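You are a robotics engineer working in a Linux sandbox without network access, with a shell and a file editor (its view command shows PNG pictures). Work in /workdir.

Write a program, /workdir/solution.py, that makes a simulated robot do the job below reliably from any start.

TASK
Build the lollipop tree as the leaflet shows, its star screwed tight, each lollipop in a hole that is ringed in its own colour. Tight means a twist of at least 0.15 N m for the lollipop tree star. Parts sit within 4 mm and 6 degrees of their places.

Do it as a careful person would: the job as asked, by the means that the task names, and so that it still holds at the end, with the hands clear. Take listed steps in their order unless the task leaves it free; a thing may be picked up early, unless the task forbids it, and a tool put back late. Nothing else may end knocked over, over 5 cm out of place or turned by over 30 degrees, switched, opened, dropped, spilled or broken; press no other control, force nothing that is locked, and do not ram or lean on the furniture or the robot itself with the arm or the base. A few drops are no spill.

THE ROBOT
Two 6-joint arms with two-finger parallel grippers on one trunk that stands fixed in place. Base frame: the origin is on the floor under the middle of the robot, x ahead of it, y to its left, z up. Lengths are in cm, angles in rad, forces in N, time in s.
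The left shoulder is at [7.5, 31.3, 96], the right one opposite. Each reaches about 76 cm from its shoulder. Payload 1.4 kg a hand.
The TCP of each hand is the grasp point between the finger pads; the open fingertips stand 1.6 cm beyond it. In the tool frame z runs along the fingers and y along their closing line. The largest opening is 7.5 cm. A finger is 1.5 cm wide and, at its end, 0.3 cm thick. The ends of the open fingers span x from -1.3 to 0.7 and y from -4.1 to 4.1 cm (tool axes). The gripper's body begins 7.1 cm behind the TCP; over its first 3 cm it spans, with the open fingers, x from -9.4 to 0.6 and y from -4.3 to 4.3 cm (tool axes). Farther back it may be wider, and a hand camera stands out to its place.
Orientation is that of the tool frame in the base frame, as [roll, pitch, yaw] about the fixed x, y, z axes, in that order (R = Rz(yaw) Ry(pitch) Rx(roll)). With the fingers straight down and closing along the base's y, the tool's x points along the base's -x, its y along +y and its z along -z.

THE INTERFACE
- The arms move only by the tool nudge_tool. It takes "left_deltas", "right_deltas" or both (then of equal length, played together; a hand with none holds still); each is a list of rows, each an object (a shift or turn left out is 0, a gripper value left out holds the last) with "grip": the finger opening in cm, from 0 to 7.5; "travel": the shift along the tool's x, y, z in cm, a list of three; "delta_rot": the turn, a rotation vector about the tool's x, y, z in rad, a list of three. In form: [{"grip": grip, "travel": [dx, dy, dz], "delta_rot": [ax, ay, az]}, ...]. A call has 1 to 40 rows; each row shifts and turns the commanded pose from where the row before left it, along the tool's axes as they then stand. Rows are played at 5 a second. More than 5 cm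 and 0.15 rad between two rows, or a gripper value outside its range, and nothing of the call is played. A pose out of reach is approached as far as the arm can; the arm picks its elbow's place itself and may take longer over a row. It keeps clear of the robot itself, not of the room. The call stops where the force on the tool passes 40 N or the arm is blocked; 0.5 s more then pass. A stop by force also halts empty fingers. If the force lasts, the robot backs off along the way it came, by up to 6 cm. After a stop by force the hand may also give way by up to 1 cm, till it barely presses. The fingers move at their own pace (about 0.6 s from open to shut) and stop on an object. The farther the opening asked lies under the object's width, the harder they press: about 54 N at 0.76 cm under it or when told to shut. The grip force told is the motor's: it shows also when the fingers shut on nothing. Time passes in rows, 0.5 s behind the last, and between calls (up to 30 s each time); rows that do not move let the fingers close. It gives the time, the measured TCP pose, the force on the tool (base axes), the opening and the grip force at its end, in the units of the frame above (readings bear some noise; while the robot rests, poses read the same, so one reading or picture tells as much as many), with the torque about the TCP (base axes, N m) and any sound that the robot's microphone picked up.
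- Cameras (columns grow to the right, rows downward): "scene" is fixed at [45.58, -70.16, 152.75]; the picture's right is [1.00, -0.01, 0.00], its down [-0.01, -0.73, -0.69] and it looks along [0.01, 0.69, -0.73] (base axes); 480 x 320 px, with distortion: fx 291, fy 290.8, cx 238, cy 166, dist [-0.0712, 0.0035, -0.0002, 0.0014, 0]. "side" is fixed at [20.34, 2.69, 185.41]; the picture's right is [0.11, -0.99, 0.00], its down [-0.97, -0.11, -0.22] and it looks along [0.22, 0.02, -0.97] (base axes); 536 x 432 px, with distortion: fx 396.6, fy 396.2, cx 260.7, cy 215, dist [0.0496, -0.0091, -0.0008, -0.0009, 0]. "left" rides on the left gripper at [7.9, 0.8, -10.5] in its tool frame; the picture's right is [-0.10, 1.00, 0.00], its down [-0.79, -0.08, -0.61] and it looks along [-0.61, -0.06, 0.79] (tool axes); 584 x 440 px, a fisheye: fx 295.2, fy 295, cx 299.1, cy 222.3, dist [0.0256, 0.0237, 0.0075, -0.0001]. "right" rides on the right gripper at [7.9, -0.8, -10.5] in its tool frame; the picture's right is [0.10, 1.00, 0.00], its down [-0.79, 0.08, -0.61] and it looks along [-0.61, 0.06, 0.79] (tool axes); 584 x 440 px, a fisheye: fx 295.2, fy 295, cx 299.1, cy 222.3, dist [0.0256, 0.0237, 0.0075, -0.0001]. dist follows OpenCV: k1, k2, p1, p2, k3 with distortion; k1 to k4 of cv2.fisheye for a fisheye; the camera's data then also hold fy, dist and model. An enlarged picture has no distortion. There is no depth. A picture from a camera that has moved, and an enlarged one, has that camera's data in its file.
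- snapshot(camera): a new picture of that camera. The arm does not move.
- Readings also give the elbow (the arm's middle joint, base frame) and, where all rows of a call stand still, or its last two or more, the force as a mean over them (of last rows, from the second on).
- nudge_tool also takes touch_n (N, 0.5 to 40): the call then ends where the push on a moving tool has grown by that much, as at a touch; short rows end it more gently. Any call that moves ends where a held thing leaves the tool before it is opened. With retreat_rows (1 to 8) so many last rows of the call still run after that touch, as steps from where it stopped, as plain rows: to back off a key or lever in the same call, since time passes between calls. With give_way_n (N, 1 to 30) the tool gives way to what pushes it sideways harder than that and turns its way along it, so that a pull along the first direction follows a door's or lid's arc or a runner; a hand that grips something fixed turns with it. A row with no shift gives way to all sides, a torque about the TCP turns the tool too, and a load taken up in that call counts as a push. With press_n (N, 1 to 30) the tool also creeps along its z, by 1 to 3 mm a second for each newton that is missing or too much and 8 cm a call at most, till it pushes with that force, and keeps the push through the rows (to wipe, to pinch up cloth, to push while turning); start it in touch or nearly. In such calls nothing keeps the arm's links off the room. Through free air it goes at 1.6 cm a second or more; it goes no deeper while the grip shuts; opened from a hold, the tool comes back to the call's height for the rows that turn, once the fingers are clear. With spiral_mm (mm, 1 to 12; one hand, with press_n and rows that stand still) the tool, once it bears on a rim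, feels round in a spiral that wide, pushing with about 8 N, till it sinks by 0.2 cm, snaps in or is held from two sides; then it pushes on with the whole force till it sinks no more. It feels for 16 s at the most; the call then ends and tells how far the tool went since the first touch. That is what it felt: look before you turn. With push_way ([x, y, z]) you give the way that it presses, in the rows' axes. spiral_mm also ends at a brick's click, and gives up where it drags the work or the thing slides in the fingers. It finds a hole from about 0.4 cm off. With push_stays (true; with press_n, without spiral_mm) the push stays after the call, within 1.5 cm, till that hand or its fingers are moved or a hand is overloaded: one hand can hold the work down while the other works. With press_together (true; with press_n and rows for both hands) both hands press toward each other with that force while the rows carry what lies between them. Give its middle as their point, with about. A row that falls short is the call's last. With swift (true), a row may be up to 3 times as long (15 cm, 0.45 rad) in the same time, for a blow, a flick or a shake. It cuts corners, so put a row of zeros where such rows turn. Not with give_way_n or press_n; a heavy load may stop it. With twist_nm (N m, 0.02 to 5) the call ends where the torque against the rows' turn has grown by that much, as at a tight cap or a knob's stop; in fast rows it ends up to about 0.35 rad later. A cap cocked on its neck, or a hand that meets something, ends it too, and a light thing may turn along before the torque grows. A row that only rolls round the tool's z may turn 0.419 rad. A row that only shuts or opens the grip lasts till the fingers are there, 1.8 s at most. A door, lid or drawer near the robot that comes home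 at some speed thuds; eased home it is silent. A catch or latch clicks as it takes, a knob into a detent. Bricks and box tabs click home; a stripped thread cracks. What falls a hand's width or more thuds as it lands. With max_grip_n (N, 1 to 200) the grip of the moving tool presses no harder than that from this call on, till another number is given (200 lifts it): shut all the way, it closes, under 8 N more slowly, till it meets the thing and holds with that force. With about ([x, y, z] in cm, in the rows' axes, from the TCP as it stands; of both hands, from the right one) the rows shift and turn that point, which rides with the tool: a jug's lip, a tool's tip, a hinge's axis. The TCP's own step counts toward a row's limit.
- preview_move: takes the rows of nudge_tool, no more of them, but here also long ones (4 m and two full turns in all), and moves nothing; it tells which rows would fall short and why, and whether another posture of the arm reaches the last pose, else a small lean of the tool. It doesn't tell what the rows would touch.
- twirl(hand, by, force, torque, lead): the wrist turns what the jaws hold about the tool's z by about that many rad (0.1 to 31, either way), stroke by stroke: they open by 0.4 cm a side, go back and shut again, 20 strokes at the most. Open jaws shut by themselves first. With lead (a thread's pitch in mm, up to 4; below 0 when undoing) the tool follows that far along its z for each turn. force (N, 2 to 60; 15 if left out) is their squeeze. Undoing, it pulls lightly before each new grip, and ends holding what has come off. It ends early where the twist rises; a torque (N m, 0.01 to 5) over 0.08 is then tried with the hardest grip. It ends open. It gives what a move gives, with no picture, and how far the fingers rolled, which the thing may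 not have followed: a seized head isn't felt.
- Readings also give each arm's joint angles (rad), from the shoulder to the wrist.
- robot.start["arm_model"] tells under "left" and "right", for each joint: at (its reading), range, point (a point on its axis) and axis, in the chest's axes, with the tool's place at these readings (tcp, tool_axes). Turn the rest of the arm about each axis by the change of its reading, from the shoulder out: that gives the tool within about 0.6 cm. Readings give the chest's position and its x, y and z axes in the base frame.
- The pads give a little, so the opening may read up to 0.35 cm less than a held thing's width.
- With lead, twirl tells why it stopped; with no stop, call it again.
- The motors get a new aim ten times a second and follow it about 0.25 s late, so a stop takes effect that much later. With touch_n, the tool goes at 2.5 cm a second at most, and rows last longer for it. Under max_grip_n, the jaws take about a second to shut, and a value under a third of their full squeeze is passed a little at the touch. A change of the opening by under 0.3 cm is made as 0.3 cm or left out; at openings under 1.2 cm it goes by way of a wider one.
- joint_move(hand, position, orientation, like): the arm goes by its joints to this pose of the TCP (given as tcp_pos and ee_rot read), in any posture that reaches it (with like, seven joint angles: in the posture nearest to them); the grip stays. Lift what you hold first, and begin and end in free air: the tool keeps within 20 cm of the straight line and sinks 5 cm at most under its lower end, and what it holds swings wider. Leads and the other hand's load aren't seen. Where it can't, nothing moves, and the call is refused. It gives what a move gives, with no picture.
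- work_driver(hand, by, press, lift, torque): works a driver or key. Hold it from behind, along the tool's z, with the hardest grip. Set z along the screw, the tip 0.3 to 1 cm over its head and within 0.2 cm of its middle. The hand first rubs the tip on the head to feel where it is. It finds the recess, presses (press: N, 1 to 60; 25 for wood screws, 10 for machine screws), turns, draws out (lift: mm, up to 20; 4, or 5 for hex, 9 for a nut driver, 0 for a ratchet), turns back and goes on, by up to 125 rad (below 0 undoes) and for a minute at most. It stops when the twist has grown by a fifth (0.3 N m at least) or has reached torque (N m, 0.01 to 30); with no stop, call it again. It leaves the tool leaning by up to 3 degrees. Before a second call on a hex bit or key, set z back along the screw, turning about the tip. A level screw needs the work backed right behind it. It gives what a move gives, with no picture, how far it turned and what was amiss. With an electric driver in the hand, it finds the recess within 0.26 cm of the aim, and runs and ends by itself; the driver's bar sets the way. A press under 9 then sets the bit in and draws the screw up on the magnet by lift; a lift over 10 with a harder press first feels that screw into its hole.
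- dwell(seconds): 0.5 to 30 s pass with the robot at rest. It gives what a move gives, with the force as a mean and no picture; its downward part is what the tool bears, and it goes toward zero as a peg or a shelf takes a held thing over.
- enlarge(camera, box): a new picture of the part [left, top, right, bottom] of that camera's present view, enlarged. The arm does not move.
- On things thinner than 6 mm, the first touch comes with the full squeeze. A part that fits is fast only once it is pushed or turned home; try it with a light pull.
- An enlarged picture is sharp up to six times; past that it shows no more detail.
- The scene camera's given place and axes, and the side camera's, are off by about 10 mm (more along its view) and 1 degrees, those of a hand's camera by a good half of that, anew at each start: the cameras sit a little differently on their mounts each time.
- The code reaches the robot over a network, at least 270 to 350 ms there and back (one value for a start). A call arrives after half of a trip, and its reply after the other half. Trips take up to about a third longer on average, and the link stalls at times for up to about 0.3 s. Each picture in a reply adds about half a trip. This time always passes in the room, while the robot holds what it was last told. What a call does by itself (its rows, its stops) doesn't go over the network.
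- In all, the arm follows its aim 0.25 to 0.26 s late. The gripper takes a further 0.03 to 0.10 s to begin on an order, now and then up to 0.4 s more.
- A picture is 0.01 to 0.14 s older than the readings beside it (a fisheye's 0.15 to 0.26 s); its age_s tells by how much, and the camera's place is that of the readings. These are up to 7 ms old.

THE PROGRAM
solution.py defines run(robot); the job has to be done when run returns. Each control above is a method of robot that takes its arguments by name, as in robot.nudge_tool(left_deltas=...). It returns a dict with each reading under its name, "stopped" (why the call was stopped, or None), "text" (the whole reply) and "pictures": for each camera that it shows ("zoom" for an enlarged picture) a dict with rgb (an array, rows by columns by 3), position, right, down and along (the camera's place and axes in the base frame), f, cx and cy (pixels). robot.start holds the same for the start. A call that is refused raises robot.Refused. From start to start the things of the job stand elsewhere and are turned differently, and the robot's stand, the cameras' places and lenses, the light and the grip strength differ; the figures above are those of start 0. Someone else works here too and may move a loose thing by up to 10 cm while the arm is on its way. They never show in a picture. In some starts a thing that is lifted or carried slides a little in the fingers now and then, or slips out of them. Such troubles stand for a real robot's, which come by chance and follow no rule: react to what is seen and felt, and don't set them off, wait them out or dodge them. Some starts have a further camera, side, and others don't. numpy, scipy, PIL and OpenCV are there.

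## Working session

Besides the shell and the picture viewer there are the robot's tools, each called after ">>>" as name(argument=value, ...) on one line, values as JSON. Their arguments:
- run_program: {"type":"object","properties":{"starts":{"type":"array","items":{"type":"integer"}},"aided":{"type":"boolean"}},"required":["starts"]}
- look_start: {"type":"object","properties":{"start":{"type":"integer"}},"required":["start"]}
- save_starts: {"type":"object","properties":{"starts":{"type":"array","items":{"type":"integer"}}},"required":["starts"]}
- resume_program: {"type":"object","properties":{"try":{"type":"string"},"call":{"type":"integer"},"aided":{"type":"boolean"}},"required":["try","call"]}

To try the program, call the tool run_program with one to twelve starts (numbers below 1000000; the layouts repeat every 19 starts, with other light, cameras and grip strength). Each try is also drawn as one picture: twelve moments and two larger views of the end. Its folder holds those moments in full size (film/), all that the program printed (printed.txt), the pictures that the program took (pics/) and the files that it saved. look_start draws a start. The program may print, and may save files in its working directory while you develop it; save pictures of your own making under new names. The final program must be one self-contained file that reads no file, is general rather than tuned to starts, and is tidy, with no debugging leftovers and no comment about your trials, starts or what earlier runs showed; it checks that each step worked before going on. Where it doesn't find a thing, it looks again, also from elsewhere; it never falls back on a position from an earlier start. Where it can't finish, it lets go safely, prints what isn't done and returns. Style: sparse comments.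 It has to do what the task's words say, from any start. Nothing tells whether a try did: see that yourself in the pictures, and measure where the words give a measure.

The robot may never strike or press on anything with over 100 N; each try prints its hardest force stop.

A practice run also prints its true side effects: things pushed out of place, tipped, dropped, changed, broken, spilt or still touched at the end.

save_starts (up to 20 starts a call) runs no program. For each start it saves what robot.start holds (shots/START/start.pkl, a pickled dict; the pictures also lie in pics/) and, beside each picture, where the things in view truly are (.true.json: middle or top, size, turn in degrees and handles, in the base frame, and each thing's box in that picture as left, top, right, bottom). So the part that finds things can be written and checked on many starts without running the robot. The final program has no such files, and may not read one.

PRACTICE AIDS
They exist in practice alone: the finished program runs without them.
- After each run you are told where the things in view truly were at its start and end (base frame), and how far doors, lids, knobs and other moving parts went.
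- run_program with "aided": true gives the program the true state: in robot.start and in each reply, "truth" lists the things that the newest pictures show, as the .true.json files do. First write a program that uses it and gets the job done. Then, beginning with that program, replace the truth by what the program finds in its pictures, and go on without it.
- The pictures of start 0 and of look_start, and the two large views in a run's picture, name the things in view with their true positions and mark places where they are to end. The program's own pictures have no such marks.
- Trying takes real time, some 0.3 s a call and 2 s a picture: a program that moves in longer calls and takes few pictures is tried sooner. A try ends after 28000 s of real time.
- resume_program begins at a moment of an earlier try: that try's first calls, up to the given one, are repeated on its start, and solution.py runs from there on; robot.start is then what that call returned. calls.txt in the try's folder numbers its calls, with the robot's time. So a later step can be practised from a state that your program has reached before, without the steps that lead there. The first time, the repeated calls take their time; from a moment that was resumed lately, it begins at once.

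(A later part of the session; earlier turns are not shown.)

```bash
cd /workdir; for s in 0 7 15 2; do echo "== $s"; grep -E "TROUBLE|ROUND|END|GONE|OPEN|FILLED|   base|   stop" runs/057_start$s/log.txt | sed 's/  */ /g' | cut -c1-260; done
```

```text
== 0
185 FILLED trunk [0. 0. 0.] 292.8
213 FILLED tier [ 0. 0. 10.75] 336.8
242 FILLED bead [ 0. 0. 14.35] 379.5
291 FILLED star [ 0. 0. 14.35] 461.7
517 base [-0.03 0.09 0.03] [ 0.35 -0.1 -0.27] 22
586 FILLED red [8.8 0. 0. ] 981.5
633 FILLED purple [7.12 5.17 0. ] 1052.1
663 FILLED orange [ 7.12 -5.17 0. ] 1099.6
705 FILLED blue [2.72 8.37 0. ] 1172.6
737 FILLED green [ 2.72 -8.37 0. ] 1220.0
782 FILLED green [-2.72 8.37 0. ] 1290.6
833 FILLED blue [-2.72 -8.37 0. ] 1371.1
895 FILLED orange [-7.12 5.17 0. ] 1472.0
916 TROUBLE hand-over missed
952 FILLED purple [-7.12 -5.17 0. ] 1566.8
1005 FILLED red [-8.8 0. 0. ] 1649.9
1018 stop left stopped in row 5 (left hand): the held thing left the tool; the commanded pose is now the measured one [ 49.39 -15.14 86.57] [ 0.2 -0.4 0.7] 0.0
1018 TROUBLE Lost('the pink lollipop got lost') 
1061 FILLED pink [3.25 3.25 9.6 ] 1742.5
1090 FILLED pink [ 3.25 -3.25 9.6 ] 1786.0
1119 FILLED pink [-3.25 3.25 9.6 ] 1834.1
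1192 FILLED pink [-3.25 -3.25 9.6 ] 1954.7
1216 ROUND 7 True ['red', 'purple', 'blue', 'green', 'orange', 'pink', 'pink', 'pink', 'pink'] 2016.0
1216 TROUBLE Trouble('the red lollipop cannot be pushed') 
1527 ROUND 6 True ['pink', 'pink'] 2484.6
1627 ROUND 5 True [] 2648.9
1629 END 2654.7 [('lol', 0), ('lol', 0), ('lol', 0), ('red', 1), ('ora', 5), ('gre', 5), ('blu', 5), ('pur', 5), ('red', 5), ('ora', 6), ('gre', 6), ('blu', 6), ('pur', 5), ('pin', 2), ('pin', 2), ('pin', 1)]
== 7
145 FILLED trunk [0. 0. 0.] 216.1
176 FILLED tier [ 0. 0. 10.75] 259.8
199 FILLED bead [ 0. 0. 14.35] 292.0
225 FILLED star [ 0. 0. 14.35] 334.5
447 stop left stopped in row 3 (left hand): the torque grew by the amount asked; the commanded pose is now the measured one [48.73 7.49 95.25] [2.5 0.5 2.1] 1.15
466 base [ 0.04 0.04 -0.01] [ 0.08 -0.07 -0.84] 22
505 FILLED red [8.8 0. 0. ] 814.0
509 TROUBLE Lost('the purple lollipop got lost') 
543 TROUBLE Lost('the purple lollipop got lost') 
601 FILLED purple [7.12 5.17 0. ] 961.1
648 FILLED orange [ 7.12 -5.17 0. ] 1022.8
648 OPEN blue [2.72 8.37 0. ] 1022.8
730 stop right stopped in row 14 (right hand): the held thing left the tool; the commanded pose is now the measured one [49.6 -2.81 84.65] [-0.7 -0.3 2.4] 0.0
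731 TROUBLE Lost('the green lollipop got lost') 
844 FILLED green [ 2.72 -8.37 0. ] 1317.0
844 OPEN green [-2.72 8.37 0. ] 1317.0
854 stop left stopped in row 5 (left hand): the held thing left the tool; the commanded pose is now the measured one [63.65 26.85 80.14] [ 0.7 -1.1 -1.6] 0.0
854 TROUBLE Lost('the blue lollipop got lost') 
917 FILLED blue [-2.72 -8.37 0. ] 1430.6
970 FILLED orange [-7.12 5.17 0. ] 1511.6
1020 FILLED purple [-7.12 -5.17 0. ] 1586.9
1068 FILLED red [-8.8 0. 0. ] 1660.8
1199 FILLED blue [2.72 8.37 0. ] 1909.2
1199 OPEN green [-2.72 8.37 0. ] 1909.2
1233 FILLED pink [3.25 3.25 9.6 ] 1955.9
1269 FILLED pink [ 3.25 -3.25 9.6 ] 2003.8
1343 FILLED pink [-3.25 3.25 9.6 ] 2115.7
1393 FILLED pink [-3.25 -3.25 9.6 ] 2189.8
1425 base [-0.49 -0.14 0.01] [-0.03 -0.05 -0.8 ] 11
1457 OPEN green [-2.72 8.37 0. ] 2325.0
1457 OPEN green [-2.72 8.37 0. ] 2325.0
1489 OPEN green [-2.72 8.37 0. ] 2392.0
1489 OPEN green [-2.72 8.37 0. ] 2392.0
1517 END 2454.7 [('lol', 0), ('lol', 0), ('lol', 0), ('red', 6), ('ora', 7), ('gre', 6), ('blu', 6), ('pur', 5), ('red', 6), ('ora', 6), ('gre', 81), ('blu', 5), ('pur', 6), ('pin', 9), ('pin', 6), ('pin', 9)]
== 15
164 FILLED trunk [0. 0. 0.] 259.6
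192 FILLED tier [ 0. 0. 10.75] 304.5
255 FILLED bead [ 0. 0. 14.35] 389.4
283 FILLED star [ 0. 0. 14.35] 435.1
487 stop right stopped in row 3 (right hand): the torque grew by the amount asked; the commanded pose is now the measured one [47.37 2.59 95.48] [3.6 6.1 1.9] 1.18
508 base [-0.15 0.03 -0.08] [-0.06 -0.1 -3.01] 22
558 FILLED red [8.8 0. 0. ] 925.1
640 TROUBLE Trouble('the purple lollipop has turned in the hand') 
696 FILLED purple [7.12 5.17 0. ] 1142.7
734 FILLED orange [ 7.12 -5.17 0. ] 1198.0
764 FILLED blue [2.72 8.37 0. ] 1240.7
825 TROUBLE Lost('the green lollipop got lost') 
882 FILLED green [ 2.72 -8.37 0. ] 1429.9
938 FILLED green [-2.72 8.37 0. ] 1513.8
986 FILLED blue [-2.72 -8.37 0. ] 1589.8
1101 FILLED orange [-7.12 5.17 0. ] 1769.7
1136 FILLED purple [-7.12 -5.17 0. ] 1823.2
1188 FILLED red [-8.8 0. 0. ] 1904.4
1222 FILLED pink [3.25 3.25 9.6 ] 1955.6
1256 FILLED pink [ 3.25 -3.25 9.6 ] 2002.8
1312 FILLED pink [-3.25 3.25 9.6 ] 2084.1
1312 OPEN pink [-3.25 -3.25 9.6 ] 2084.1
1359 FILLED pink [-3.25 -3.25 9.6 ] 2160.2
1407 base [-0.94 -0.13 -0.15] [ 0.04 -0.01 -1.8 ] 12
1433 ROUND 7 True ['purple', 'blue', 'green', 'blue', 'purple', 'pink', 'pink', 'pink', 'pink'] 2332.5
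1741 ROUND 6 True ['red', 'pink'] 2793.9
1743 TROUBLE Trouble('the left arm finds no way') 
1802 ROUND 5 True [] 2907.9
1804 END 2913.6 [('lol', 0), ('lol', 0), ('lol', 0), ('red', 6), ('ora', 5), ('gre', 6), ('blu', 5), ('pur', 5), ('red', 6), ('ora', 5), ('gre', 6), ('blu', 6), ('pur', 5), ('pin', 2), ('pin', 0), ('pin', 2)]
== 2
155 FILLED trunk [0. 0. 0.] 235.6
188 FILLED tier [ 0. 0. 10.75] 285.1
213 FILLED bead [ 0. 0. 14.35] 321.8
358 TROUBLE Trouble('the star does not go in') 
470 TROUBLE Trouble('the star does not go in') 
578 TROUBLE Trouble('the star does not go in') 
639 FILLED star [ 0. 0. 14.35] 1005.9
643 TROUBLE Trouble('the star is out of reach') 
657 base [-0.02 -0.02 0.05] [ 0.01 -0.03 0.09] 23
667 GONE star [ 0. 0. 14.35]
677 FILLED trunk [0. 0. 0.] 1070.4
677 FILLED tier [ 0. 0. 10.75] 1070.4
677 FILLED bead [ 0. 0. 14.35] 1070.4
768 FILLED star [ 0. 0. 14.35] 1198.0
978 stop right stopped in row 5 (right hand): the torque grew by the amount asked; the commanded pose is now the measured one [53.73 -4.65 94.86] [-3.3 -1. -0.9] 1.15
1000 base [ 0. 0. -0.02] [ 0.06 -0.07 -0.29] 25
1006 TROUBLE Lost('the red lollipop got lost') 
1168 FILLED red [8.8 0. 0. ] 1872.5
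1199 FILLED purple [7.12 5.17 0. ] 1916.5
1279 FILLED orange [ 7.12 -5.17 0. ] 2040.1
1325 FILLED blue [2.72 8.37 0. ] 2100.5
1355 FILLED green [ 2.72 -8.37 0. ] 2142.2
1382 FILLED green [-2.72 8.37 0. ] 2183.8
1429 FILLED blue [-2.72 -8.37 0. ] 2256.1
1429 OPEN orange [-7.12 5.17 0. ] 2256.1
1448 TROUBLE Lost('the purple lollipop got lost') 
1515 FILLED purple [-7.12 -5.17 0. ] 2380.5
1554 FILLED red [-8.8 0. 0. ] 2444.9
1615 TROUBLE Trouble('the orange lollipop was missed') 
1671 FILLED orange [-7.12 5.17 0. ] 2626.9
1748 FILLED pink [3.25 3.25 9.6 ] 2746.3
1774 FILLED pink [ 3.25 -3.25 9.6 ] 2784.3
1803 FILLED pink [-3.25 3.25 9.6 ] 2828.2
1858 FILLED pink [-3.25 -3.25 9.6 ] 2911.9
1884 ROUND 7 True ['red', 'purple', 'blue', 'blue', 'orange', 'purple', 'red', 'pink', 'pink', 'pink', 'pink'] 2971.9
1884 TROUBLE Trouble('the red lollipop cannot be pushed') 
1884 TROUBLE Trouble('the red lollipop is out of reach') 
1900 base [ 0.01 0. -0.06] [-0.12 0.32 0.2 ] 10
1900 TROUBLE Trouble('the purple lollipop cannot be pushed') 
1917 TROUBLE Trouble('the blue lollipop cannot be pushed') 
2375 ROUND 6 True ['red', 'purple', 'pink', 'pink'] 3704.3
2375 TROUBLE Trouble('the red lollipop cannot be pushed') 
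2375 TROUBLE Trouble('the red lollipop is out of reach') 
2391 base [ 0.01 0.09 -0.13] [-0.08 -0.03 0.12] 10
2391 TROUBLE Trouble('the purple lollipop cannot be pushed') 
2511 ROUND 5 True ['red', 'orange', 'pink'] 3945.4
2511 TROUBLE Trouble('the red lollipop cannot be pushed') 
2511 TROUBLE Trouble('the red lollipop is out of reach') 
2527 base [-0.04 -0.11 -0.12] [ 0.31 -0.03 -0.24] 11
2594 ROUND 4 True ['red', 'pink', 'pink'] 4100.9
2594 TROUBLE Trouble('the red lollipop cannot be pushed') 
2594 TROUBLE Trouble('the red lollipop is out of reach') 
2610 base [ 0.05 -0.04 -0.15] [-0.01 0.07 -0.19] 10
2668 TROUBLE Trouble('the right arm finds no way') 
2719 END 4314.4 [('lol', 0), ('lol', 0), ('lol', 0), ('red', 5), ('ora', 6), ('gre', 6), ('blu', 6), ('pur', 5), ('red', 9), ('ora', 6), ('gre', 5), ('blu', 5), ('pur', 5), ('pin', 9), ('pin', 9), ('pin', 9)]
```

```bash
cd /workdir; cat dev/p6.py dev/p7.py
```

```text
# ---------------------------------------------------------------- choosing grasps

BACK = 6.0
NEVER = 1e3
REGRASP = 16
NOTCHES = 48


class Grasp:
    """A tool pose in a part's frame that closes on the part's axis at a height, slanted from that axis.

    bother counts against taking the part this way and finish against setting it in place this way."""

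    def __init__(self, zone, width, height, slant, depth, roll=0, across=-0.3, skew=0, bother=0.0, finish=NEVER):
        self.zone, self.width, self.bother, self.finish = zone, width, bother, finish
        self.point = np.array([across, 0, depth])
        self.G = pose(height * Z) @ turn(Z, np.radians(roll)) @ turn(X, np.radians(skew)) @ turn(Y, PI - np.radians(slant)) @ pose(-self.point)

    def follows(self, grasp):
        return self.zone != grasp.zone or self.zone == 'side'


def blind(G):
    """Whether a lollipop's ball hides its stick from the camera of a hand that holds the ball in pose G."""
    return angle(-axis(inv(G)), at(inv(G)) - [7.9, 0, -10.5]) < 0.4 and norm(at(G)) < 2


def grasps_of(kind):
    steep = [s * sign for s in range(45, 136, 15) for sign in (1, -1)]
    if kind == 'lollipop':
        upright = itertools.product(range(-10, 41, 10), (-40, -30, -15, 15, 30, 40), [0.9])
        lying = itertools.product((60, 80, 100), (-30, 30), [0.85])
        for slant, skew, depth in [*itertools.product(range(-120, 121, 10), [0], (0.5, 0.85)), *upright, *lying]:
            finish = ((slant - 10) / 23) ** 2 + (skew / 50) ** 2 + (slant < 0) if -10 <= slant <= 50 else NEVER
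            grasp = Grasp('ball', 2.62, 0, slant, depth, across=-0.2, skew=skew, bother=depth, finish=finish)
            grasp.bother += 8 * blind(grasp.G)
            yield grasp
        for height, slant, (depth, risk) in itertools.product((2.8, 3.4, 4.2, 5.2, 6.2), steep, ((0.6, 0.2), (0.95, 0.9), (1.2, 3))):
            yield Grasp('stick', 2 * STICK, -height, slant, depth, bother=risk + 0.2 * abs(height - 4.2) + abs(abs(slant) - 90) / 60)
    if kind == 'trunk':
        for slant in range(-100, 101, 10):
            yield Grasp('shaft', SQUARE, 9.4, slant, 0.3, finish=((slant - 35) / 30) ** 2 if 0 <= slant <= 70 else NEVER)
        for height, slant, roll, depth in itertools.product((2.5, 4), steep, range(0, 90, 15), (0.3, 0.7)):
            yield Grasp('body', 3.0, height, slant, depth, roll, bother=depth + 0.2 * abs(height - 4) + abs(abs(slant) - 90) / 60)
    if kind == 'tier':
        for slant, roll in itertools.product(range(0, 51, 10), range(0, 90, 10)):
            yield Grasp('hub', 3.3, DISC + 0.1 + 0.5 * np.sin(np.radians(slant)), slant, 1.6, roll, 0.1, finish=((slant - 10) / 20) ** 2)
    if kind == 'bead':
        for slant, height in itertools.product(range(-170, 181, 10), (0.9, 1.3, 1.7)):
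            yield Grasp('side', 2.8, height, slant, 0.7, bother=abs(height - 1.5), finish=((slant - 20) / 30) ** 2 if 0 <= slant <= 70 else NEVER)
    if kind == 'star':
        for slant in range(-100, 101, 10):
            yield Grasp('plate', 1.12, 3.9 + 0.2 * (10 < slant < 80), slant, 0.7, finish=((slant - 50) / 50) ** 2 if 0 <= slant <= 90 else NEVER)
        for slant, roll, depth in itertools.product(steep, range(0, 180, 15), (0.5, 0.9)):
            yield Grasp('hub', 2.65, 0.75, slant, depth, roll, 0, bother=depth + abs(abs(slant) - 90) / 60,
                        finish=1 + (slant / 90) ** 2 if 50 < slant < 100 else NEVER)


def suits(grasp, kind):
    """Whether the hand gets there without meeting the rest of the part."""
    shut, coming = spheres(grasp.G, hand(grasp.width + 0.16)), spheres(grasp.G @ pose(-np.arange(0.5, BACK)[:, None] * Z), hand(grasp.width + 0.6))
    return min(gaps(shut, SOLIDS[kind]).min(), gaps(coming, SOLIDS[kind]).min()) > -0.02


GRASPS = {kind: [g for g in grasps_of(kind) if suits(g, kind)] for kind in SHAPES}
SYMMETRY = {'lollipop': 24, 'trunk': 4, 'tier': 4, 'bead': 24, 'star': 2}
ENTRY = {'lollipop': -TIP, 'trunk': -PEG, 'tier': 0, 'bead': 0, 'star': 0}
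SUNK = {'lollipop': 1.5, 'trunk': PEG, 'tier': SHAFT - BODY, 'bead': ROD - BODY - HUB, 'star': 0}
RISE = {'lollipop': 3.0, 'trunk': 3.0, 'tier': 8.0, 'bead': 4.8, 'star': 2.2}


def spins(count):
    return turn(Z, np.arange(count) * 2 * PI / count)


def pinch(gap):
    """The cost of a narrow gap."""
    return np.where(gap > -0.1, 5 * np.exp(-np.maximum(gap, -0.1) / 0.25) + 0.5 * np.exp(-np.abs(gap)), NEVER)


def strain(q):
    """The cost of a posture near the joints' limits or the stretched arm."""
    room = leeway(q)
    return np.where(room > 0.03, 2 * np.exp(-np.abs(room) / 0.08) + 2 * np.exp(-(np.nan_to_num(q[..., 2]) - LOW[2]).clip(0) / 0.15), NEVER)


def sweeps(cost):
    """From costs for each notch of a full turn, how many notches the hand can go on clockwise from each."""
    return np.cumprod([np.roll(cost < 2.5, k, -2) for k in range(32)], 0).sum(0) - 1


def padded(balls):
    return balls * [1, 1, 1, 1.25] + [0, 0, 0, 0.12]


def crowding(arm, hold, width, G, widths):
    """The cost of a second hand taking a part at each of G while the first has it in a hold."""
    first = padded(np.vstack([spheres(hold @ pose(-back * Z), arm.gripper(width + 1.2)) for back in (0, 2.5, 5)]))
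    gap = np.zeros(len(G))
    for width in set(widths):
        second = spheres(G[widths == width] @ pose(-np.array([0, 3])[:, None, None] * Z), padded(arm.gripper(width + 1.6)))
        gap[widths == width] = gaps(second, [], first).min((0, 2))
    return pinch(gap / 2 - 0.1)


class Planner(Table):
    passing = {}

    def awkwardness(self, kind):
        """For each grasp, how hard it is to hand the part on from it."""
        if kind not in self.passing:
            grasps, costs = GRASPS[kind], []
            for grasp in grasps:
                others = [g for g in grasps if g.follows(grasp)]
                others = self.random.choice([g for g in others if g.finish < 2] or others or grasps, 60)
                G = self.random.choice(spins(SYMMETRY[kind]), 60) @ np.array([g.G for g in others])
                costs.append(np.sort(crowding(self.arms[0], grasp.G, grasp.width, G, np.array([g.width for g in others])))[1])
            self.passing[kind] = 3 + 2 * np.array(costs)
        return self.passing[kind]

    def trial(self, arm, T, stages, skip, give=0.0):
        """The cost of tool poses, each tried in stages: a shift in the room, a step back and an opening.

        give is how far the hand may count on being pushed aside at the end of its way."""
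        paths = [arm.ik(pose(shift) @ T @ pose(-back * Z)) for shift, back, _ in stages]
        cost = np.max([strain(q) for q in paths], 0)
        gap = np.full(cost.shape, FAR)
        for q, (shift, back, width) in zip(paths, stages):
            alive = (cost < NEVER) & (gap > -0.1)
            more = give * max(1 - (back + norm(shift)) / 2, 0)
            gap[alive] = np.minimum(gap[alive], self.clearance(arm, q[alive], width, skip, None, alone=True) + more)
        return cost + pinch(gap)

    def blindness(self, eyes, points, thing, others=None):
        """From 0 to 1, how nearly other things or spheres hide one of a thing's points from each of the eyes."""
        lines = points[..., None, :] + (eyes[:, None, None] - points[..., None, :]) * np.linspace(0.1, 0.85, 18)[:, None]
        free = gaps(np.pad(lines, [(0, 0)] * 3 + [(0, 1)]), self.solids([thing]), others).min((1, 2))
        return np.clip(1 - free / 0.7, 0, 1) ** 2

    def settings(self, arm, thing, holds, width, places):
        """Tool poses that set the thing in each place, for each hold and each way round, and their costs."""
        T = np.asarray(places)[:, None, None] @ spins(4 if SYMMETRY[thing.kind] == 4 else NOTCHES)[:, None] @ np.asarray(holds)
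        rise, loose = RISE[thing.kind], width + 0.8
        stages = [(0 * Z, back, loose) for back in (0, 1.5, 3, 5)] + [(z * Z, 0, width) for z in (rise / 2, rise)]
        cost = self.trial(arm, T, stages, [thing])
        alive = cost < NEVER
        slim, hover = thing.kind == 'lollipop', (SUNK[thing.kind] + 0.9) * Z
        shown = carry((T @ inv(np.asarray(holds)))[alive], hover + (ENTRY[thing.kind] + np.array([[0], [3]][:1 + slim])) * Z)
        cost[alive] += (3 + 7 * slim) * self.blindness(at(T[alive] @ arm.eye) + hover, shown, thing)
        if thing.kind == 'star':
            cost += 4 * (1 - sweeps(cost).clip(0, 18) / 18)
        return T, cost

    def outlook(self, thing, places):
        """For each arm and grasp, the cost of getting the thing into a place from there."""
        grasps = GRASPS[thing.kind]
        last = [k for k, g in enumerate(grasps) if g.finish < NEVER]
        costs = {arm: np.full(len(grasps), NEVER) for arm in self.arms}
        for arm in self.arms:
            for width in {grasps[k].width for k in last}:
                alike = [k for k in last if grasps[k].width == width]
                cost = self.settings(arm, thing, [grasps[k].G for k in alike], width, places)[1]
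                costs[arm][alike] = 1.5 * cost.min((0, 1)) + [grasps[k].finish for k in alike]
        passing = np.array([[g.bother if g.follows(held) else NEVER for g in grasps] for held in grasps]) + self.awkwardness(thing.kind)[:, None]
        for arm in self.arms * 2:
            costs[arm] = np.minimum(costs[arm], (passing + costs[self.other(arm)]).min(1))
        return {arm: np.minimum(cost, min(c.min() for c in costs.values()) + REGRASP) for arm, cost in costs.items()}

    def best_pick(self, thing, outlook):
        """Cost, arm, grasp, its pose on the thing and the opening for the best way to pick the thing up."""
        grasps = GRASPS[thing.kind]
        G = spins(SYMMETRY[thing.kind])[:, None] @ np.array([g.G for g in grasps])
        T = thing.T @ G
        widths = np.array([g.width for g in grasps])
        best, shown = (NEVER, None, None, None, None), thing.middle - np.array([0 * Z, 5 * Z][:1 + thing.placed])
        for (spare, give), arm, width in itertools.product(((1.6, 0), (0.8, 0), (0.8, 0.7)), self.arms, sorted(set(widths))):
            base = outlook[arm] + [g.bother for g in grasps] + pinch(np.array(spare / 2)) + 0.5 * (1 + axis(T)[..., 2]) + 22 * give
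            for failed in thing.failures:
                base = base + 8 * np.exp(-(norm(T - failed).sum(-1) / 1.5) ** 2)
            chosen = np.argwhere((widths == width) & (base < best[0]) & (axis(T)[..., 2] < -0.1))
            stages = [(0 * Z, back, width + spare) for back in (0, 1, 2, 3.5)] + [(0 * Z, BACK, 5), (4 * Z, 0, width)]
            if len(chosen):
                tools = T[tuple(chosen.T)]
                cost = base[tuple(chosen.T)] + self.trial(arm, tools, stages, [thing], give)
                alive = cost < best[0]
                for back in 0, 4:
                    cost[alive] += 4 * self.blindness(at(tools[alive] @ pose(-back * Z) @ arm.eye), shown, thing)
                if thing.placed:
                    cost += strain(arm.ik(frame(at(thing.T), Z, axis(thing.T, 0)) @ G[tuple(chosen.T)]))
                spin, k = chosen[np.argmin(cost)]
                if cost.min() < best[0]:
                    best = (cost.min(), arm, grasps[k], G[spin, k], width + spare)
        return best

    def best_meeting(self, giver, outlook, limit):
        """The giver's joint angles, and the taker's grasp with its pose on the thing, for handing the load over; or None."""
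        thing, taker = giver.load, self.other(giver)
        grasps = GRASPS[thing.kind]
        G = spins(SYMMETRY[thing.kind])[:, None] @ np.array([g.G for g in grasps])
        cost = np.tile(outlook[taker] + [g.bother if g.follows(giver.grasp) else NEVER for g in grasps], (len(G), 1))
        alive = cost < min(cost.min() + 4, limit)
        cost[~alive] = NEVER
        cost[alive] += crowding(giver, giver.hold, giver.width, G[alive], np.array([g.width for g in grasps])[alive.nonzero()[1]])
        options = np.argwhere(cost < min(cost.min() + 2.5, NEVER))
        if cost.min() > limit:
            return None

        count = 30000
        spots = carry(self.mat, self.random.uniform([-8, -24, 7], [12, 24, 26], (count, 3)))
        tools = pose(spots, Rotation.from_quat(self.random.normal(size=(count, 4))).as_matrix())
        q = giver.ik(tools)
        keep = np.flatnonzero((strain(q) < 1) & (axis(tools)[:, 2] < 0.3))[:1500]
        keep = keep[self.clearance(giver, q[keep], alone=True) > 2.5]
        pairs = np.repeat(keep, 60)
        spin, k = options[self.random.integers(len(options), size=len(pairs))].T
        T = tools[pairs] @ inv(giver.hold) @ G[spin, k]
        total = (cost[spin, k] + strain(q[pairs]) + strain(taker.ik(T)) + 0.08 * (spots[pairs, 2] - self.floor)
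                 + 0.3 * np.abs(q[pairs] - giver.q).max(1) + 1.0 * (norm(spots[pairs, :2] - self.base[:2, 3]) < 13))
        LOG('   meeting', len(options), cost.min(), len(keep), (total < NEVER).sum(), total.min()) if OFF == '2' else 0  #D
        for n in np.argsort(total)[:min(400, (total < NEVER).sum())]:
            path = taker.ik(T[n] @ pose(-np.array([0, 3, BACK])[:, None] * Z))
            away = giver.ik(tools[pairs[n]] @ pose(-np.array([0, 5])[:, None] * Z))
            if strain(np.r_[path, away]).max() < 1.5 and self.clearance(giver, away, alone=True).min() > 2:
                if self.clearance(taker, path, 5, alone=True).min() > 2 and self.apart(giver, away, taker, path, grasps[k[n]].width + 1.6):
                    return q[pairs[n]], grasps[k[n]], G[spin[n], k[n]]
        return None

    @staticmethod
    def apart(giver, away, taker, path, width):
        first, second = giver.body(away)[0].reshape(-1, 4), taker.body(path, width)[0].reshape(-1, 4)
        return gaps(padded(first), [], padded(second)).min() > 0


# ---------------------------------------------------------------- handling

SQUEEZE = {'lollipop': 200, 'trunk': 200, 'tier': 200, 'bead': 35, 'star': 35}
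LEAN = {'lollipop': [PI / 2, 1.43, 1.43, 1.2, 0.95], 'trunk': [PI / 2], 'tier': [0], 'bead': [0, PI], 'star': [0, 1.79]}


class Hands(Planner):
    def sight(self, arm, thing, margin=2.2, more=np.zeros((0, 3))):
        return self.look(arm, np.r_[carry(thing.T, FILLING[thing.kind][:, :3]), more], margin)

    def screened(self, arm, thing):
        """Whether other things keep the arm's camera from seeing a lollipop."""
        points = thing.middle - np.outer([0, 5], axis(thing.T))
        return thing.kind == 'lollipop' and self.blindness(at(arm.T @ arm.eye)[None], points, thing)[0] > 0.8

    def side_view(self, arm, thing, eye, *details):
        """A picture of a thing from the other arm, which looks across the line of sight from an eye; or None."""
        other = self.other(arm)
        q = self.lookouts(other, thing.middle, 22, 48)
        if not len(q):
            return None
        eyes = at(other.fk(q) @ other.eye)
        across = unit(np.cross(axis(thing.T), thing.middle - eye))
        shown = FILLING[thing.kind][slice(0, 9, 4) if thing.placed else slice(-5, None, 2), :3]
        hidden = self.blindness(eyes, carry(thing.T, shown), thing, arm.body(arm.q)[0])
        cost = 4 * hidden - 2 * np.abs(unit(eyes - thing.middle) @ across) + 0.03 * norm(eyes - thing.middle) + 0.15 * np.abs(q - other.q).max(1)
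        view = self.sight(other, thing, *details) if self.reach(other, q[cost.argmin()], 7.5, polite=False) else None
        self.park(other)
        return view

    def spot(self, arm, thing, views, doubt=1.0):
        """Corrects a thing's pose from a new picture, which joins the views; False if it isn't there."""
        views.append(self.sight(arm, thing))
        pivot, sway = pose(MIDDLE[thing.kind] * Z), 0.1 if thing.holder else 0 if thing.upright else 0.04
        spread = doubt * np.array([0.25, 0.25, 0.25, 0.06, 0.06, 0.1 if SYMMETRY[thing.kind] < 5 else 1e-3])
        spread[3:] = 1e-3 if thing.kind == 'lollipop' else spread[3:]
        rolls = [0, 0.5, -0.5] if thing.kind == 'trunk' and len(views) == 1 else [0]
        T, quality = locate(views, thing, thing.T @ turn(Z, rolls), spread, pivot, sway)
        if quality < 0.4:
            views[:] = [self.sight(arm, thing)]
            shifts = carry(frame(0 * Z, thing.middle - at(views[0].T)), circle(7, 0.8))
            turned = thing.T @ turn(Z, np.arange(0.4, PI, 0.4)) if thing.kind == 'star' else []
            T, quality = locate(views, thing, [T, *pose(shifts) @ thing.T, *turned], spread, pivot, sway)
        LOG('   spot', thing.name, at(T) - at(thing.T), np.degrees(rotvec(T @ inv(thing.T))), 'q', quality); SHOT(views[-1], 'spot', (thing.pieces, T))  #D
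        coloured = thing.kind == 'lollipop' and Thing(thing.kind, T, thing.colour).showing(views[-1:])
        seen = quality > (0.22 if coloured else 0.35) and angle(axis(T), axis(thing.T)) < 0.45
        if seen:
            thing.T = T
        return seen or thing.placed and self.screened(arm, thing)

    def check_hold(self, arm, view=None, more=()):
        """Measures with either camera how the load sits in the hand; False if that stays in doubt."""
        thing = arm.load
        view = view or self.sight(arm, thing)
        # A hand's own camera looks along a stick that it holds, and may have the ball behind the fingers.
        along = view.arm is arm and arm.grasp.zone == 'stick' and not more
        if along and axis(inv(arm.hold))[0] < -0.6:
            return False
        expected, pivot = thing.T, arm.hold @ pose(arm.grasp.point)
        spread = np.array([0.2, 0.1, 0.2, 0.08, 0.15, 0.08]) * (1 if view.arm is arm else [1.5, 3, 1.5, 1, 1, 1])
        spread[3:] = 1e-3 if arm.grasp.zone == 'ball' else spread[3:]
        T, quality = locate([view], thing, [expected], spread, pivot, 0 if along else 0.15, more)
        if quality <= 0.4:
            wide = self.sight(view.arm, thing, 5.5)
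            swings = [0] if arm.grasp.zone == 'ball' else np.arange(-5, 6) * 0.22
            slid = pose(0.8 * np.array([Z, -Z, axis(T), -axis(T)])) @ expected
            other, better = locate([wide], thing, [*expected @ pivot @ turn(Y, swings) @ inv(pivot), *slid], spread, pivot, 0 if along else 0.6, more)
            if better > max(quality + 0.05, 0.45):
                T, quality, view = other, better, wide
        LOG('   hold', thing.name, view.arm.name, at(inv(arm.T) @ T), axis(inv(arm.T) @ T), 'moved', at(inv(arm.T) @ T) - at(inv(arm.hold)), np.degrees(angle(axis(T), axis(expected))), 'q', quality); SHOT(view, 'hold', (thing.pieces, T))  #D
        if quality > 0.22:
            thing.T, arm.hold = T, inv(T) @ arm.T
        elif more:
            raise Lost(thing)
        return quality > 0.4

    def examine(self, arm, view):
        """Checks the hold with the help of the other camera, which looks from the side."""
        side = self.side_view(arm, arm.load, at(view.T), 4)
        SHOT(side, 'side', (arm.load.pieces, arm.load.T)) if side else 0  #D
        return bool(side) and self.check_hold(arm, view, [side])

    def take(self, arm, thing, grasp, G, opening, views):
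        """Closes the hand, which stands back from the grasp, on the thing."""
        near = G @ pose(-2.5 * Z)
        roomy = self.clearance(arm, arm.ik(thing.T @ near), 4, [thing]) > 0.4
        arm.slide(arm.bias @ thing.T @ near, 6, width=max(opening, 4 * roomy))
        if not self.spot(arm, thing, views, 0.5) and not thing.holder:
            arm.back_off(BACK - 2.5)
            return False
        bias = arm.settle(thing.T @ near, grasp.point, 0.15, 3)
        arm.grip(opening)
        goal = thing.T @ G @ pose(0.2 * Z * (grasp.zone == 'stick' and not thing.upright and not thing.holder))
        arm.slide(bias @ goal, 3)
        if at(inv(goal) @ arm.T)[2] < -0.8:
            # A finger has landed on something.
            if thing.placed or thing.holder:
                arm.back_off(BACK)
                return False
            asides = goal @ pose(0.45 * np.array([Y, -Y]))
            aside = asides[self.clearance(arm, arm.ik(asides), opening, [thing]).argmax()]
            LOG('   sidestep', at(inv(goal) @ arm.T), at(inv(goal) @ aside))  #D
            arm.slide(bias @ np.array([goal @ pose(-2.5 * Z), aside @ pose(-2.5 * Z), aside]), 3)
        arm.settle(goal, grasp.point, 0.12, 2)
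        LOG('   take', arm.name, grasp.zone, 'off', at(inv(thing.T @ G) @ arm.T), np.degrees(rotvec(inv(thing.T @ G) @ arm.T)))  #D
        return self.close(arm, thing, grasp, G, opening)

    def close(self, arm, thing, grasp, G, opening):
        hold = G @ pose(at(inv(thing.T @ G) @ arm.T) * [1, 0, 1])
        width = arm.grip(0, SQUEEZE[thing.kind])
        LOG('   width', width, grasp.width, arm.robot.last[arm.name + '_finger_force'])  #D
        if not max(grasp.width - 0.45, EMPTY) < width < grasp.width + 0.35:
            arm.grip(max(opening, width + 0.4))
            arm.back_off(BACK)
            return False
        if thing.holder:
            thing.holder.load = None
        thing.holder, arm.load, arm.grasp, arm.hold, arm.held_width = arm, thing, grasp, hold, width
        return True

    def let_go(self, arm, spare, back=5.0):
        if arm.load:
            arm.load.holder, arm.load = None, None
        arm.grip(max(arm.width + spare, 1.3))
        arm.back_off(back)

    def lift(self, arm):
        """Raises the load; a stick that binds in its hole is eased out, or else let go."""
        start, aim = at(arm.T), at(arm.fk(arm.aim))
        for _ in range(3):
            arm.shift_to(aim + 4 * Z)
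            if at(arm.bias)[2] < 1.6:
                return True
            astray = unit((at(arm.T) - start) * [1, 1, 0])
            for sway in 0 * Z, -astray, *carry(frame(0 * Z, Z, astray), circle(3, 0.7)):
                arm.shift_to(aim + sway + 2.6 * Z)
                LOG('   bound', at(arm.T) - start, at(arm.bias), arm.force)  #D
                if at(arm.bias)[2] < 1.1:
                    break
        arm.shift_to(aim + (at(arm.T) - start) * Z)
        self.let_go(arm, 1.2)
        return False

    def pick(self, thing, outlook):
        """Takes a thing and lifts it, unless it stands on the tree."""
        for arm in self.arms:
            if arm.load:
                self.set_aside(arm)
        for _ in range(4):
            cost, arm, grasp, G, opening = self.best_pick(thing, outlook)
            if cost >= NEVER:
                raise Trouble(f'the {thing.name} is out of reach')
            LOG('pick', thing.name, cost, arm.name, grasp.zone, at(thing.T), 'axis in tool', axis(inv(G)), opening, arm.robot.clock)  #D
            self.park(self.other(arm))
            planned, views = thing.T @ G, []
            if not self.reach(arm, arm.ik(planned @ pose(-BACK * Z)), 5.0):
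                thing.failures.append(planned)
                continue
            if not self.spot(arm, thing, views):
                thing.failures.append(planned)
                if thing.placed:
                    continue
                raise Lost(thing)
            if not differ(planned, thing.T @ G, 0.5, 0.1):
                thing.failures.append(planned)
                if self.take(arm, thing, grasp, G, opening, views) and (thing.placed or self.lift(arm)):
                    if not thing.placed:
                        self.check_hold(arm)
                    return
                if thing.placed:
                    break
        raise Trouble(f'the {thing.name} was missed')

    def hand_over(self, giver, q, grasp, G):
        thing, taker = giver.load, self.other(giver)
        LOG('hand over', thing.name, 'to', taker.name, grasp.zone, 'axis in tool', axis(inv(G)), at(giver.fk(q)), giver.robot.clock)  #D
        self.park(taker)
        self.go(giver, q)
        own = self.sight(giver, thing)
        self.check_hold(giver, own)
        planned = thing.T @ G
        if not self.reach(taker, taker.ik(planned @ pose(-BACK * Z)), 5.0, polite=False):
            return False
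        views = [self.sight(taker, thing)]
        self.check_hold(giver, views[0], [own])
        if differ(planned, thing.T @ G, 1.3, 0.2) or not self.take(taker, thing, grasp, G, grasp.width + 1.6, views):
            return False
        self.let_go(giver, 1.2)
        self.check_hold(taker, more=[self.sight(giver, thing)])
        self.park(giver)
        return True

    def set_aside(self, arm, outlook=None):
        """Lays the load on a free part of the mat, if an outlook is given where it is best taken up again."""
        thing, count = arm.load, 12000
        corner, filling = np.r_[self.mat_size - 4.5, 0], FILLING[thing.kind]
        rolls = self.random.choice(spins(SYMMETRY[thing.kind]), count)
        P = turn(Z, self.random.uniform(-PI, PI, count)) @ turn(X, self.random.choice(LEAN[thing.kind], count)) @ rolls
        lowest = (carry(P, filling[:, :3])[..., 2] - filling[:, 3]).min(1)
        height = self.random.choice([0, 0, 0, 0.5, 1.2], count)
        P = self.mat @ pose(self.random.uniform(-corner, corner, (count, 3)) + (0.15 + height - lowest)[:, None] * Z) @ P
        possible = (strain(arm.ik(P @ arm.hold)) < 2) & (axis(P @ arm.hold)[:, 2] < -0.2)
        P, height = P[possible], height[possible]
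        balls = spheres(P, filling)
        room = np.minimum(gaps(balls, [s for s in self.solids() if s not in self.fixtures[:2]]).min(1),
                          (self.mat_size - np.abs(carry(inv(self.mat), balls[..., :3])[..., :2])).min((1, 2)) - 1)
        stages = [(0 * Z, back, arm.width + 1) for back in (0, 2.5, 5)] + [(4 * Z, 0, arm.width)]
        fall = (at(P)[:, 2] - self.floor - 1.6).clip(0) if thing.kind == 'lollipop' else 2 * height
        cost = self.trial(arm, P @ arm.hold, stages, [thing], 0.3) + pinch(room / 3) + 0.02 * norm(at(P) - at(thing.T)) + 4 * fall
        best = np.argsort(cost)[:min(8, (cost < NEVER).sum())]
        for k in best if outlook else ():
            cost[k] += min(self.best_pick(Thing(thing.kind, P[k], thing.colour), outlook)[0], 50)
        self.park(self.other(arm))
        for k in sorted(best, key=cost.__getitem__):
            LOG('set aside', thing.name, at(P[k]), axis(P[k]), cost[k])  #D
            if self.reach(arm, arm.ik(pose(4 * Z) @ P[k] @ arm.hold)):
                arm.slide(arm.bias @ P[k] @ arm.hold, 3)
                thing.failures = []
                self.let_go(arm, 1.0)
                if fall[k] > 0.5:
                    raise Lost(thing)
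                return
        raise Trouble(f'there is no room for the {thing.name}')

    def best_setting(self, arm, place):
        """Cost and tool pose for setting the load in its place as it is held."""
        T, cost = (a[0, :, 0] for a in self.settings(arm, arm.load, [arm.hold], arm.width, [place]))
        cost = cost + 0.1 * np.nan_to_num(np.abs(arm.ik(T) - arm.q).max(-1))
        return cost.min() + 20 * (arm.load.kind == 'lollipop' and blind(arm.hold)), T[np.argmin(cost)]

    def bring(self, thing, place, outlook):
        """Gets the thing into a hand that can set it in its place; gives the tool's pose there."""
        least, misses = min(cost.min() for cost in outlook.values()), 0
        for step in range(9):
            if not thing.holder:
                self.pick(thing, outlook)
            arm = thing.holder
            cost, T = self.best_setting(arm, place)
            LOG('setting', cost, arm.grasp.finish, 'least', least)  #D
            if 1.5 * cost + arm.grasp.finish < least + 7 + 2 * (step - misses):
                return T
            meeting = self.best_meeting(arm, outlook, least + REGRASP)
            if not meeting:
                self.set_aside(arm, outlook)
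            elif not self.hand_over(arm, *meeting):
                LOG('TROUBLE hand-over missed')  #D
                misses += 1
                if misses == 3:
                    raise Lost(thing)
        raise Trouble(f'the {thing.name} cannot be turned the right way')
```

```bash
cd /workdir; cat lg.sh; ./lg.sh 057_start7 500 860 190 | grep -v "   to \|trace" | head -150
```

```text
#!/bin/bash
# lg.sh RUN a b
awk -v a=$2 -v b=$3 '$1>=a && $1<=b' runs/$1/log.txt | cut -c1-${4:-190} | sed 's/  */ /g; s/\[ /[/g'
501 tree [0.14 0.15 0.16] [-0.31 -0.25 -0.01] q 0.65
501 ball [-0.1 0.12 5.8 ] from [-0.09 0.14 6. ] q 0.14
502 release 1 1.6 [998.86 -0.23 999.36 1.03] closing [0.38 0.67 -0.64] ball [-0.15 0.48 5.79] axis [0.07 3.67]
505 tree [0.22 0.17 0.25] [-0.34 -0.48 0.08] q 0.8
505 ball [0.13 0.52 5.8 ] from [-0.18 0.47 5.71] q 0.8
505 LEAN red lollipop [0.13 0.52 5.8 ] truth ([57.4, 7.3, 80.0], 5, -166.0) 814.0
505 FILLED red [8.8 0. 0. ] 814.0
505 pick purple lollipop 14.63 left ball [56.4 -23.69 82.79] axis in tool [-0.94 0. -0.34] 4.22 814.0
509 spot purple lollipop [0.11 0.17 0.27] [-0. 0. 0.] q 0.27
509 TROUBLE Lost('the purple lollipop got lost') 
523 found purple lollipop [56.53 -23.54 82.82] [0. 0. 1.]
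523 pick purple lollipop 17.78 right ball [56.53 -23.54 82.82] axis in tool [-0.5 0. -0.87] 4.22 843.0
526 spot purple lollipop [-0. 0.01 0.01] [0. 0. -0.] q 0.84
528 spot purple lollipop [0.01 -0.01 -0.01] [-0. 0. -0.] q 0.75
535 take right ball off [-0.03 0.02 0.16] [0.22 -0.31 0. ]
536 width 2.52 2.62 58.6
538 evidence 7.81 5.6
538 hold purple lollipop right [-0.28 0.01 0.29] [-0.58 -0.03 -0.81] moved [-0.11 0.01 -0.04] 5.6 q 0.62
538 setting 1000.02 0.76 least 0.7
538 set aside purple lollipop [34.94 -14.71 78.26] [-0.4 0.84 0.36] 9.03
543 TROUBLE Lost('the purple lollipop got lost') 
555 found purple lollipop [40.56 -13.17 76.74] [0. 0.99 0.16]
555 pick purple lollipop 11.06 right stick [40.56 -13.17 76.74] axis in tool [1. 0. -0.] 1.98 892.0
558 evidence 8.66 0.87
558 spot purple lollipop [0.2 0.23 -0. ] [-0.76 0.07 -0.42] q 0.87
560 evidence 8.67 0.31
560 spot purple lollipop [-0. 0.01 0.01] [-0.27 0.02 -0.14] q 0.84
565 take right stick off [-0.08 -0.1 0.16] [-0.02 0.4 0.12]
566 width 0.24 0.38 59.0
568 hold purple lollipop right [3.14 0.07 1.17] [1. 0.02 0.04] moved [-0.04 0.07 0.13] 2.29 q 0.89
568 setting 1000.02 1000.0 least 0.7
568 hand over purple lollipop to left ball axis in tool [-0.15 -0.5 -0.85] [37.91 -7.68 86.09] 911.4
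571 hold purple lollipop right [3.2 0.11 1.24] [1. 0.03 0.05] moved [0.06 0.03 0.07] 1.12 q 0.91
574 evidence 4.46 6.92
574 hold purple lollipop left [3. 0.14 1.56] [1. 0.01 -0.01] moved [-0.2 0.03 0.32] 3.8 q 0.76
576 evidence 4.46 0.39
576 spot purple lollipop [0. -0.04 0.03] [-0.12 -0.34 0.13] q 0.7
580 take left ball off [0.12 0.09 0.03] [-0.13 0.3 -0.07]
581 width 2.59 2.62 57.8
585 evidence 5.42 0.91
585 hold purple lollipop left [-0.32 -0.06 0.85] [-0.15 -0.49 -0.86] moved [0. -0.06 -0.02] 0.91 q 0.66
587 setting 0.43 0.36 least 0.7
590 to [0.17 -0.15 0.9 ] tip [0.08 0.09 0.65] tilt [0.33 0.04 -0.05] F [-2.2 0.4 1.1]
591 evidence 6.0 0.49
591 hold purple lollipop left [-0.28 0.02 0.92] [-0.16 -0.49 -0.86] moved [0.04 0.08 0.07] 0.49 q 0.75
591 tree [0.1 -0.02 0.08] [-0.1 -0.09 -0.07] q 0.68
592 to [0. 0. 0.3] tip [0.05 0.1 -0.05] tilt [0.11 -0.02 0.06] F [4.7 -0.5 -0.3]
593 to [0. 0. 0.3] tip [-0.03 0.15 -0.03] tilt [0.28 0.24 0.1 ] F [-1.8 0.7 -0.5]
597 tree [0.13 0.07 0.16] [-0.16 -0.21 -0.04] q 0.61
597 ball [-0.03 -0.15 5.8 ] from [-0.11 -0.14 5.85] q 0.62
598 release 0 1.6 [-1.34 -0.72 0.27 -0.5 ] closing [0.29 0.8 -0.53] ball [0.42 -0.14 5.74] axis [3.62 -0.44]
601 tree [0.13 0.14 0.17] [-0.07 -0.29 0.03] q 0.62
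601 ball [0.54 -0.52 5.8 ] from [0.38 -0.2 5.73] q 0.88
601 LEAN purple lollipop [0.54 -0.52 5.8 ] truth ([56.2, 12.0, 80.0], 7, -140.0) 961.1
601 FILLED purple [7.12 5.17 0. ] 961.1
601 push [7.12 5.17 0. ] from [0.54 -0.52 0. ] to [-0.05 -0.65 0. ] 2.63 ('left', 0, array([0.37, -0.53, -0.77]), array([1., -0., 0.])) 961.1
604 tree [0.17 0.17 0.13] [-0.07 -0.37 -0.02] q 0.7
604 ball [0.59 -0.61 5.8 ] from [0.3 -0.56 5.68] q 0.82
607 run-up [-0.84 -0.09 0.34]
608 run-up [-0.64 0.15 0.19]
609 run-up [-0.37 0.06 -0.06]
610 tree [0.13 0.08 0.15] [-0.17 -0.36 -0.16] q 0.58
610 ball [0.3 -0.58 5.8 ] from [0.44 -0.6 5.65] q 0.86
610 pushed [0.3 -0.58 0. ] hand [0.32 -0.71 5.86] ([56.1, 11.9, 80.0], 6, -139.0)
612 tree [0.13 0.09 0.14] [-0.2 -0.36 -0.15] q 0.57
612 ball [0.13 -0.59 5.8 ] from [0.14 -0.57 5.66] q 0.82
612 pushed [0.13 -0.59 0. ] hand [0.14 -0.75 5.87] ([56.0, 11.9, 80.0], 5, -139.0)
614 tree [0.15 0.1 0.15] [-0.2 -0.39 -0.14] q 0.57
614 ball [-0.1 -0.55 5.8 ] from [-0.04 -0.58 5.65] q 0.77
614 pushed [-0.1 -0.55 0. ] hand [0.02 -0.65 5.76] ([55.9, 11.8, 80.0], 5, -139.0)
617 tree [0.15 0.15 0.12] [-0.07 -0.33 -0.04] q 0.68
617 ball [-0.05 -0.62 5.8 ] from [-0.31 -0.59 5.68] q 0.86
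617 PUSHED [-0.05 -0.62 0. ] ([55.9, 11.8, 80.0], 5, -139.0) 980.2
617 pick orange lollipop 2.41 right ball [56.44 -17.67 82.6 ] axis in tool [-0.13 0.64 -0.75] 4.22 980.2
622 spot orange lollipop [0.16 0.18 0.27] [0. 0. 0.] q 0.86
624 spot orange lollipop [0.01 -0.01 0.01] [0. -0. 0.] q 0.7
631 take right ball off [-0. -0.1 0.04] [-0.18 -0.07 -0.07]
632 width 2.55 2.62 58.9
634 evidence 7.85 4.79
634 hold orange lollipop right [-0.21 0.03 0.84] [-0.17 0.69 -0.7 ] moved [-0.01 0.03 -0.03] 4.79 q 0.69
634 setting 0.19 0.64 least 0.9
637 to [0.02 0.01 0.9 ] tip [0. 0.03 0.75] tilt [-0.07 -0.21 0.04] F [0.8 -1.1 2.2]
638 evidence 7.11 0.36
638 hold orange lollipop right [-0.15 0.05 0.75] [-0.17 0.7 -0.7 ] moved [0.06 0.03 -0.08] 0.36 q 0.71
638 tree [-0.01 0.04 0.09] [0.15 -0.17 -0.05] q 0.63
639 to [0. 0. 0.3] tip [-0.12 -0.07 -0.12] tilt [-0.43 -0.11 -0.13] F [-3.2 -0.7 0.3]
640 to [0. 0. 0.3] tip [-0.12 -0.06 -0.08] tilt [-0.41 -0.1 -0.16] F [-2.1 -1.2 -0.9]
644 tree [-0.09 0.14 0.12] [0.16 -0.42 0.15] q 0.74
644 ball [0.04 -0.02 5.81] from [-0.01 -0.1 5.96] q 0.72
645 release 0 1.6 [-1.08 -0.67 -0.46 -0.65] closing [-0.26 0.66 0.71] ball [0.44 0.02 5.74] axis [3.31 0.45]
648 tree [0.06 -0.03 0.15] [0.04 -0.48 -0.12] q 0.76
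648 ball [0.6 0.11 5.8 ] from [0.22 0.08 5.72] q 0.74
648 LEAN orange lollipop [0.6 0.11 5.8 ] truth ([55.9, 1.6, 80.0], 5, -89.0) 1022.8
648 FILLED orange [7.12 -5.17 0. ] 1022.8
648 OPEN blue [2.72 8.37 0. ] 1022.8
648 pick green lollipop 2.08 right ball [56.34 -29.71 82.8 ] axis in tool [-0.15 0.5 -0.85] 4.22 1022.8
651 spot green lollipop [0.24 0.14 0.05] [-0. 0. -0.] q 0.57
653 spot green lollipop [0.01 -0.01 0. ] [-0. 0. -0.] q 0.6
659 take right ball off [-0.21 0.04 0.02] [0. 0.04 0.18]
660 width 2.52 2.62 59.2
662 bound [-0.61 -0.15 0.31] [0.76 0.31 2.38] [4.1 -0.7 -5.3]
663 bound [-0.49 -0.02 0.31] [1.61 0.43 2.38] [-5.8 0.1 -4.4]
664 bound [-0.81 -0.06 0.5 ] [0.27 0.05 2.18] [9.5 0.3 -8. ]
665 bound [-0.57 -0.12 0.43] [1.21 -0.22 2.25] [-2.5 1.8 -3.7]
666 bound [-0.57 0.1 0.49] [0.91 0.74 2.19] [1.3 -2.1 -4.1]
668 bound [-0.56 0.11 0.58] [0.71 0.06 2.11] [7.1 -0.7 -3.3]
669 bound [-0.45 0.05 0.58] [1.6 0.12 2.11] [-5.3 0.4 -3.9]
670 bound [-0.8 0.03 0.72] [0.24 0.13 1.97] [7.6 -0.4 -5.6]
671 bound [-0.72 0.01 0.78] [1.22 -0.45 1.91] [-10.4 0.2 -6.2]
672 bound [-0.69 0.09 0.84] [1.18 0.69 1.84] [-3.8 -1.8 -4.5]
674 bound [-0.72 0.08 0.87] [0.87 0.09 1.81] [1.6 -0.4 -2.8]
675 bound [-0.61 0.07 0.83] [1.74 -0.05 1.86] [-10. -0.4 -2.6]
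676 bound [-0.81 0.09 2.06] [0.27 0.18 0.63] [3.2 -0.6 -0.7]
679 pick green lollipop 2.36 right ball [56.06 -29.47 84.67] axis in tool [-0. 0.26 -0.97] 4.22 1063.1
682 spot green lollipop [-0.05 0.32 -0.16] [0. -0. 0.] q 0.53
684 spot green lollipop [0.02 0.05 -0.04] [0. 0. 0.] q 0.45
687 take right ball off [0.08 0.05 -0.06] [-0.23 0.21 0.38]
688 width 2.38 2.62 59.1
690 evidence 4.8 7.75
691 evidence 5.41 35.85
691 hold green lollipop right [-0.47 -0.15 1.6 ] [0.25 0.72 -0.65] moved [-0.19 -0.15 0.63] 35.85 q 0.52
691 setting 0.21 0.28 least 0.65
694 to [0.19 -0.18 0.9 ] tip [0.19 -0.01 0.91] tilt [0.07 -0.26 0.1 ] F [0. -0.8 1. ]
695 evidence 0.37 12.25
696 evidence 3.11 75.8
696 hold green lollipop right [-0.34 -0.12 1.68] [0.25 0.72 -0.65] moved [0.13 0.03 0.08] 0.0 q 0.39
701 evidence -0.41 11.68
702 evidence 3.25 74.79
702 hold green lollipop right [-0.31 -0.11 1.69] [0.25 0.72 -0.65] moved [0.03 0.01 0.01] 0.0 q 0.4
702 tree [-0.58 -0.24 0.05] [0.08 -0.28 -0.67] q 0.64
703 to [0.19 -0.18 0.9 ] tip [0.14 0.34 0.2 ] tilt [0.64 0.57 0.02] F [8.3 2.5 -3.5]
704 evidence 2.22 18.37
705 evidence 3.55 30.11
705 hold green lollipop right [-0.37 -0.11 1.67] [0.25 0.72 -0.65] moved [-0.06 -0. -0.02] 0.0 q 0.4
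710 evidence 1.94 17.96
711 evidence 3.08 29.69
711 hold green lollipop right [-0.39 -0.11 1.67] [0.25 0.72 -0.65] moved [-0.02 0. 0. ] 0.0 q 0.4
711 tree [-0.52 -0.3 0.09] [0.07 -0.33 -0.72] q 0.71
712 to [0. 0. 0.3] tip [-0.07 0.47 -0.2 ] tilt [0.52 0.39 0.01] F [1.8 0.6 -1.8]
713 to [0. 0. 0.3] tip [-0.15 0.47 -0.15] tilt [0.6 0.6 -0.03] F [-0.6 0.9 -2.3]
717 to [0.19 -0.18 0.9 ] tip [0.19 -0.1 0.87] tilt [0.83 0.28 0.03] F [-6.1 -1.4 0.5]
718 evidence 1.19 13.43
719 evidence 1.29 16.13
719 hold green lollipop right [-0.29 -0.1 1.74] [0.25 0.72 -0.65] moved [0.1 0.01 0.07] 0.0 q 0.28
724 evidence -0.52 8.23
725 evidence 0.04 9.19
725 hold green lollipop right [-0.21 -0.09 1.78] [0.25 0.72 -0.65] moved [0.07 0.01 0.04] 0.0 q 0.35
725 tree [-0.62 -0.11 0.09] [0.09 -0.34 -0.52] q 0.66
726 to [0. 0. 0.3] tip [0.19 -0.18 0.75] tilt [0.52 0.07 -0.11] F [3.3 1. -0.2]
727 to [0. 0. 0.3] tip [-0. -0.05 0.45] tilt [0.55 0.12 -0.1 ] F [0.9 -0.2 0.3]
```

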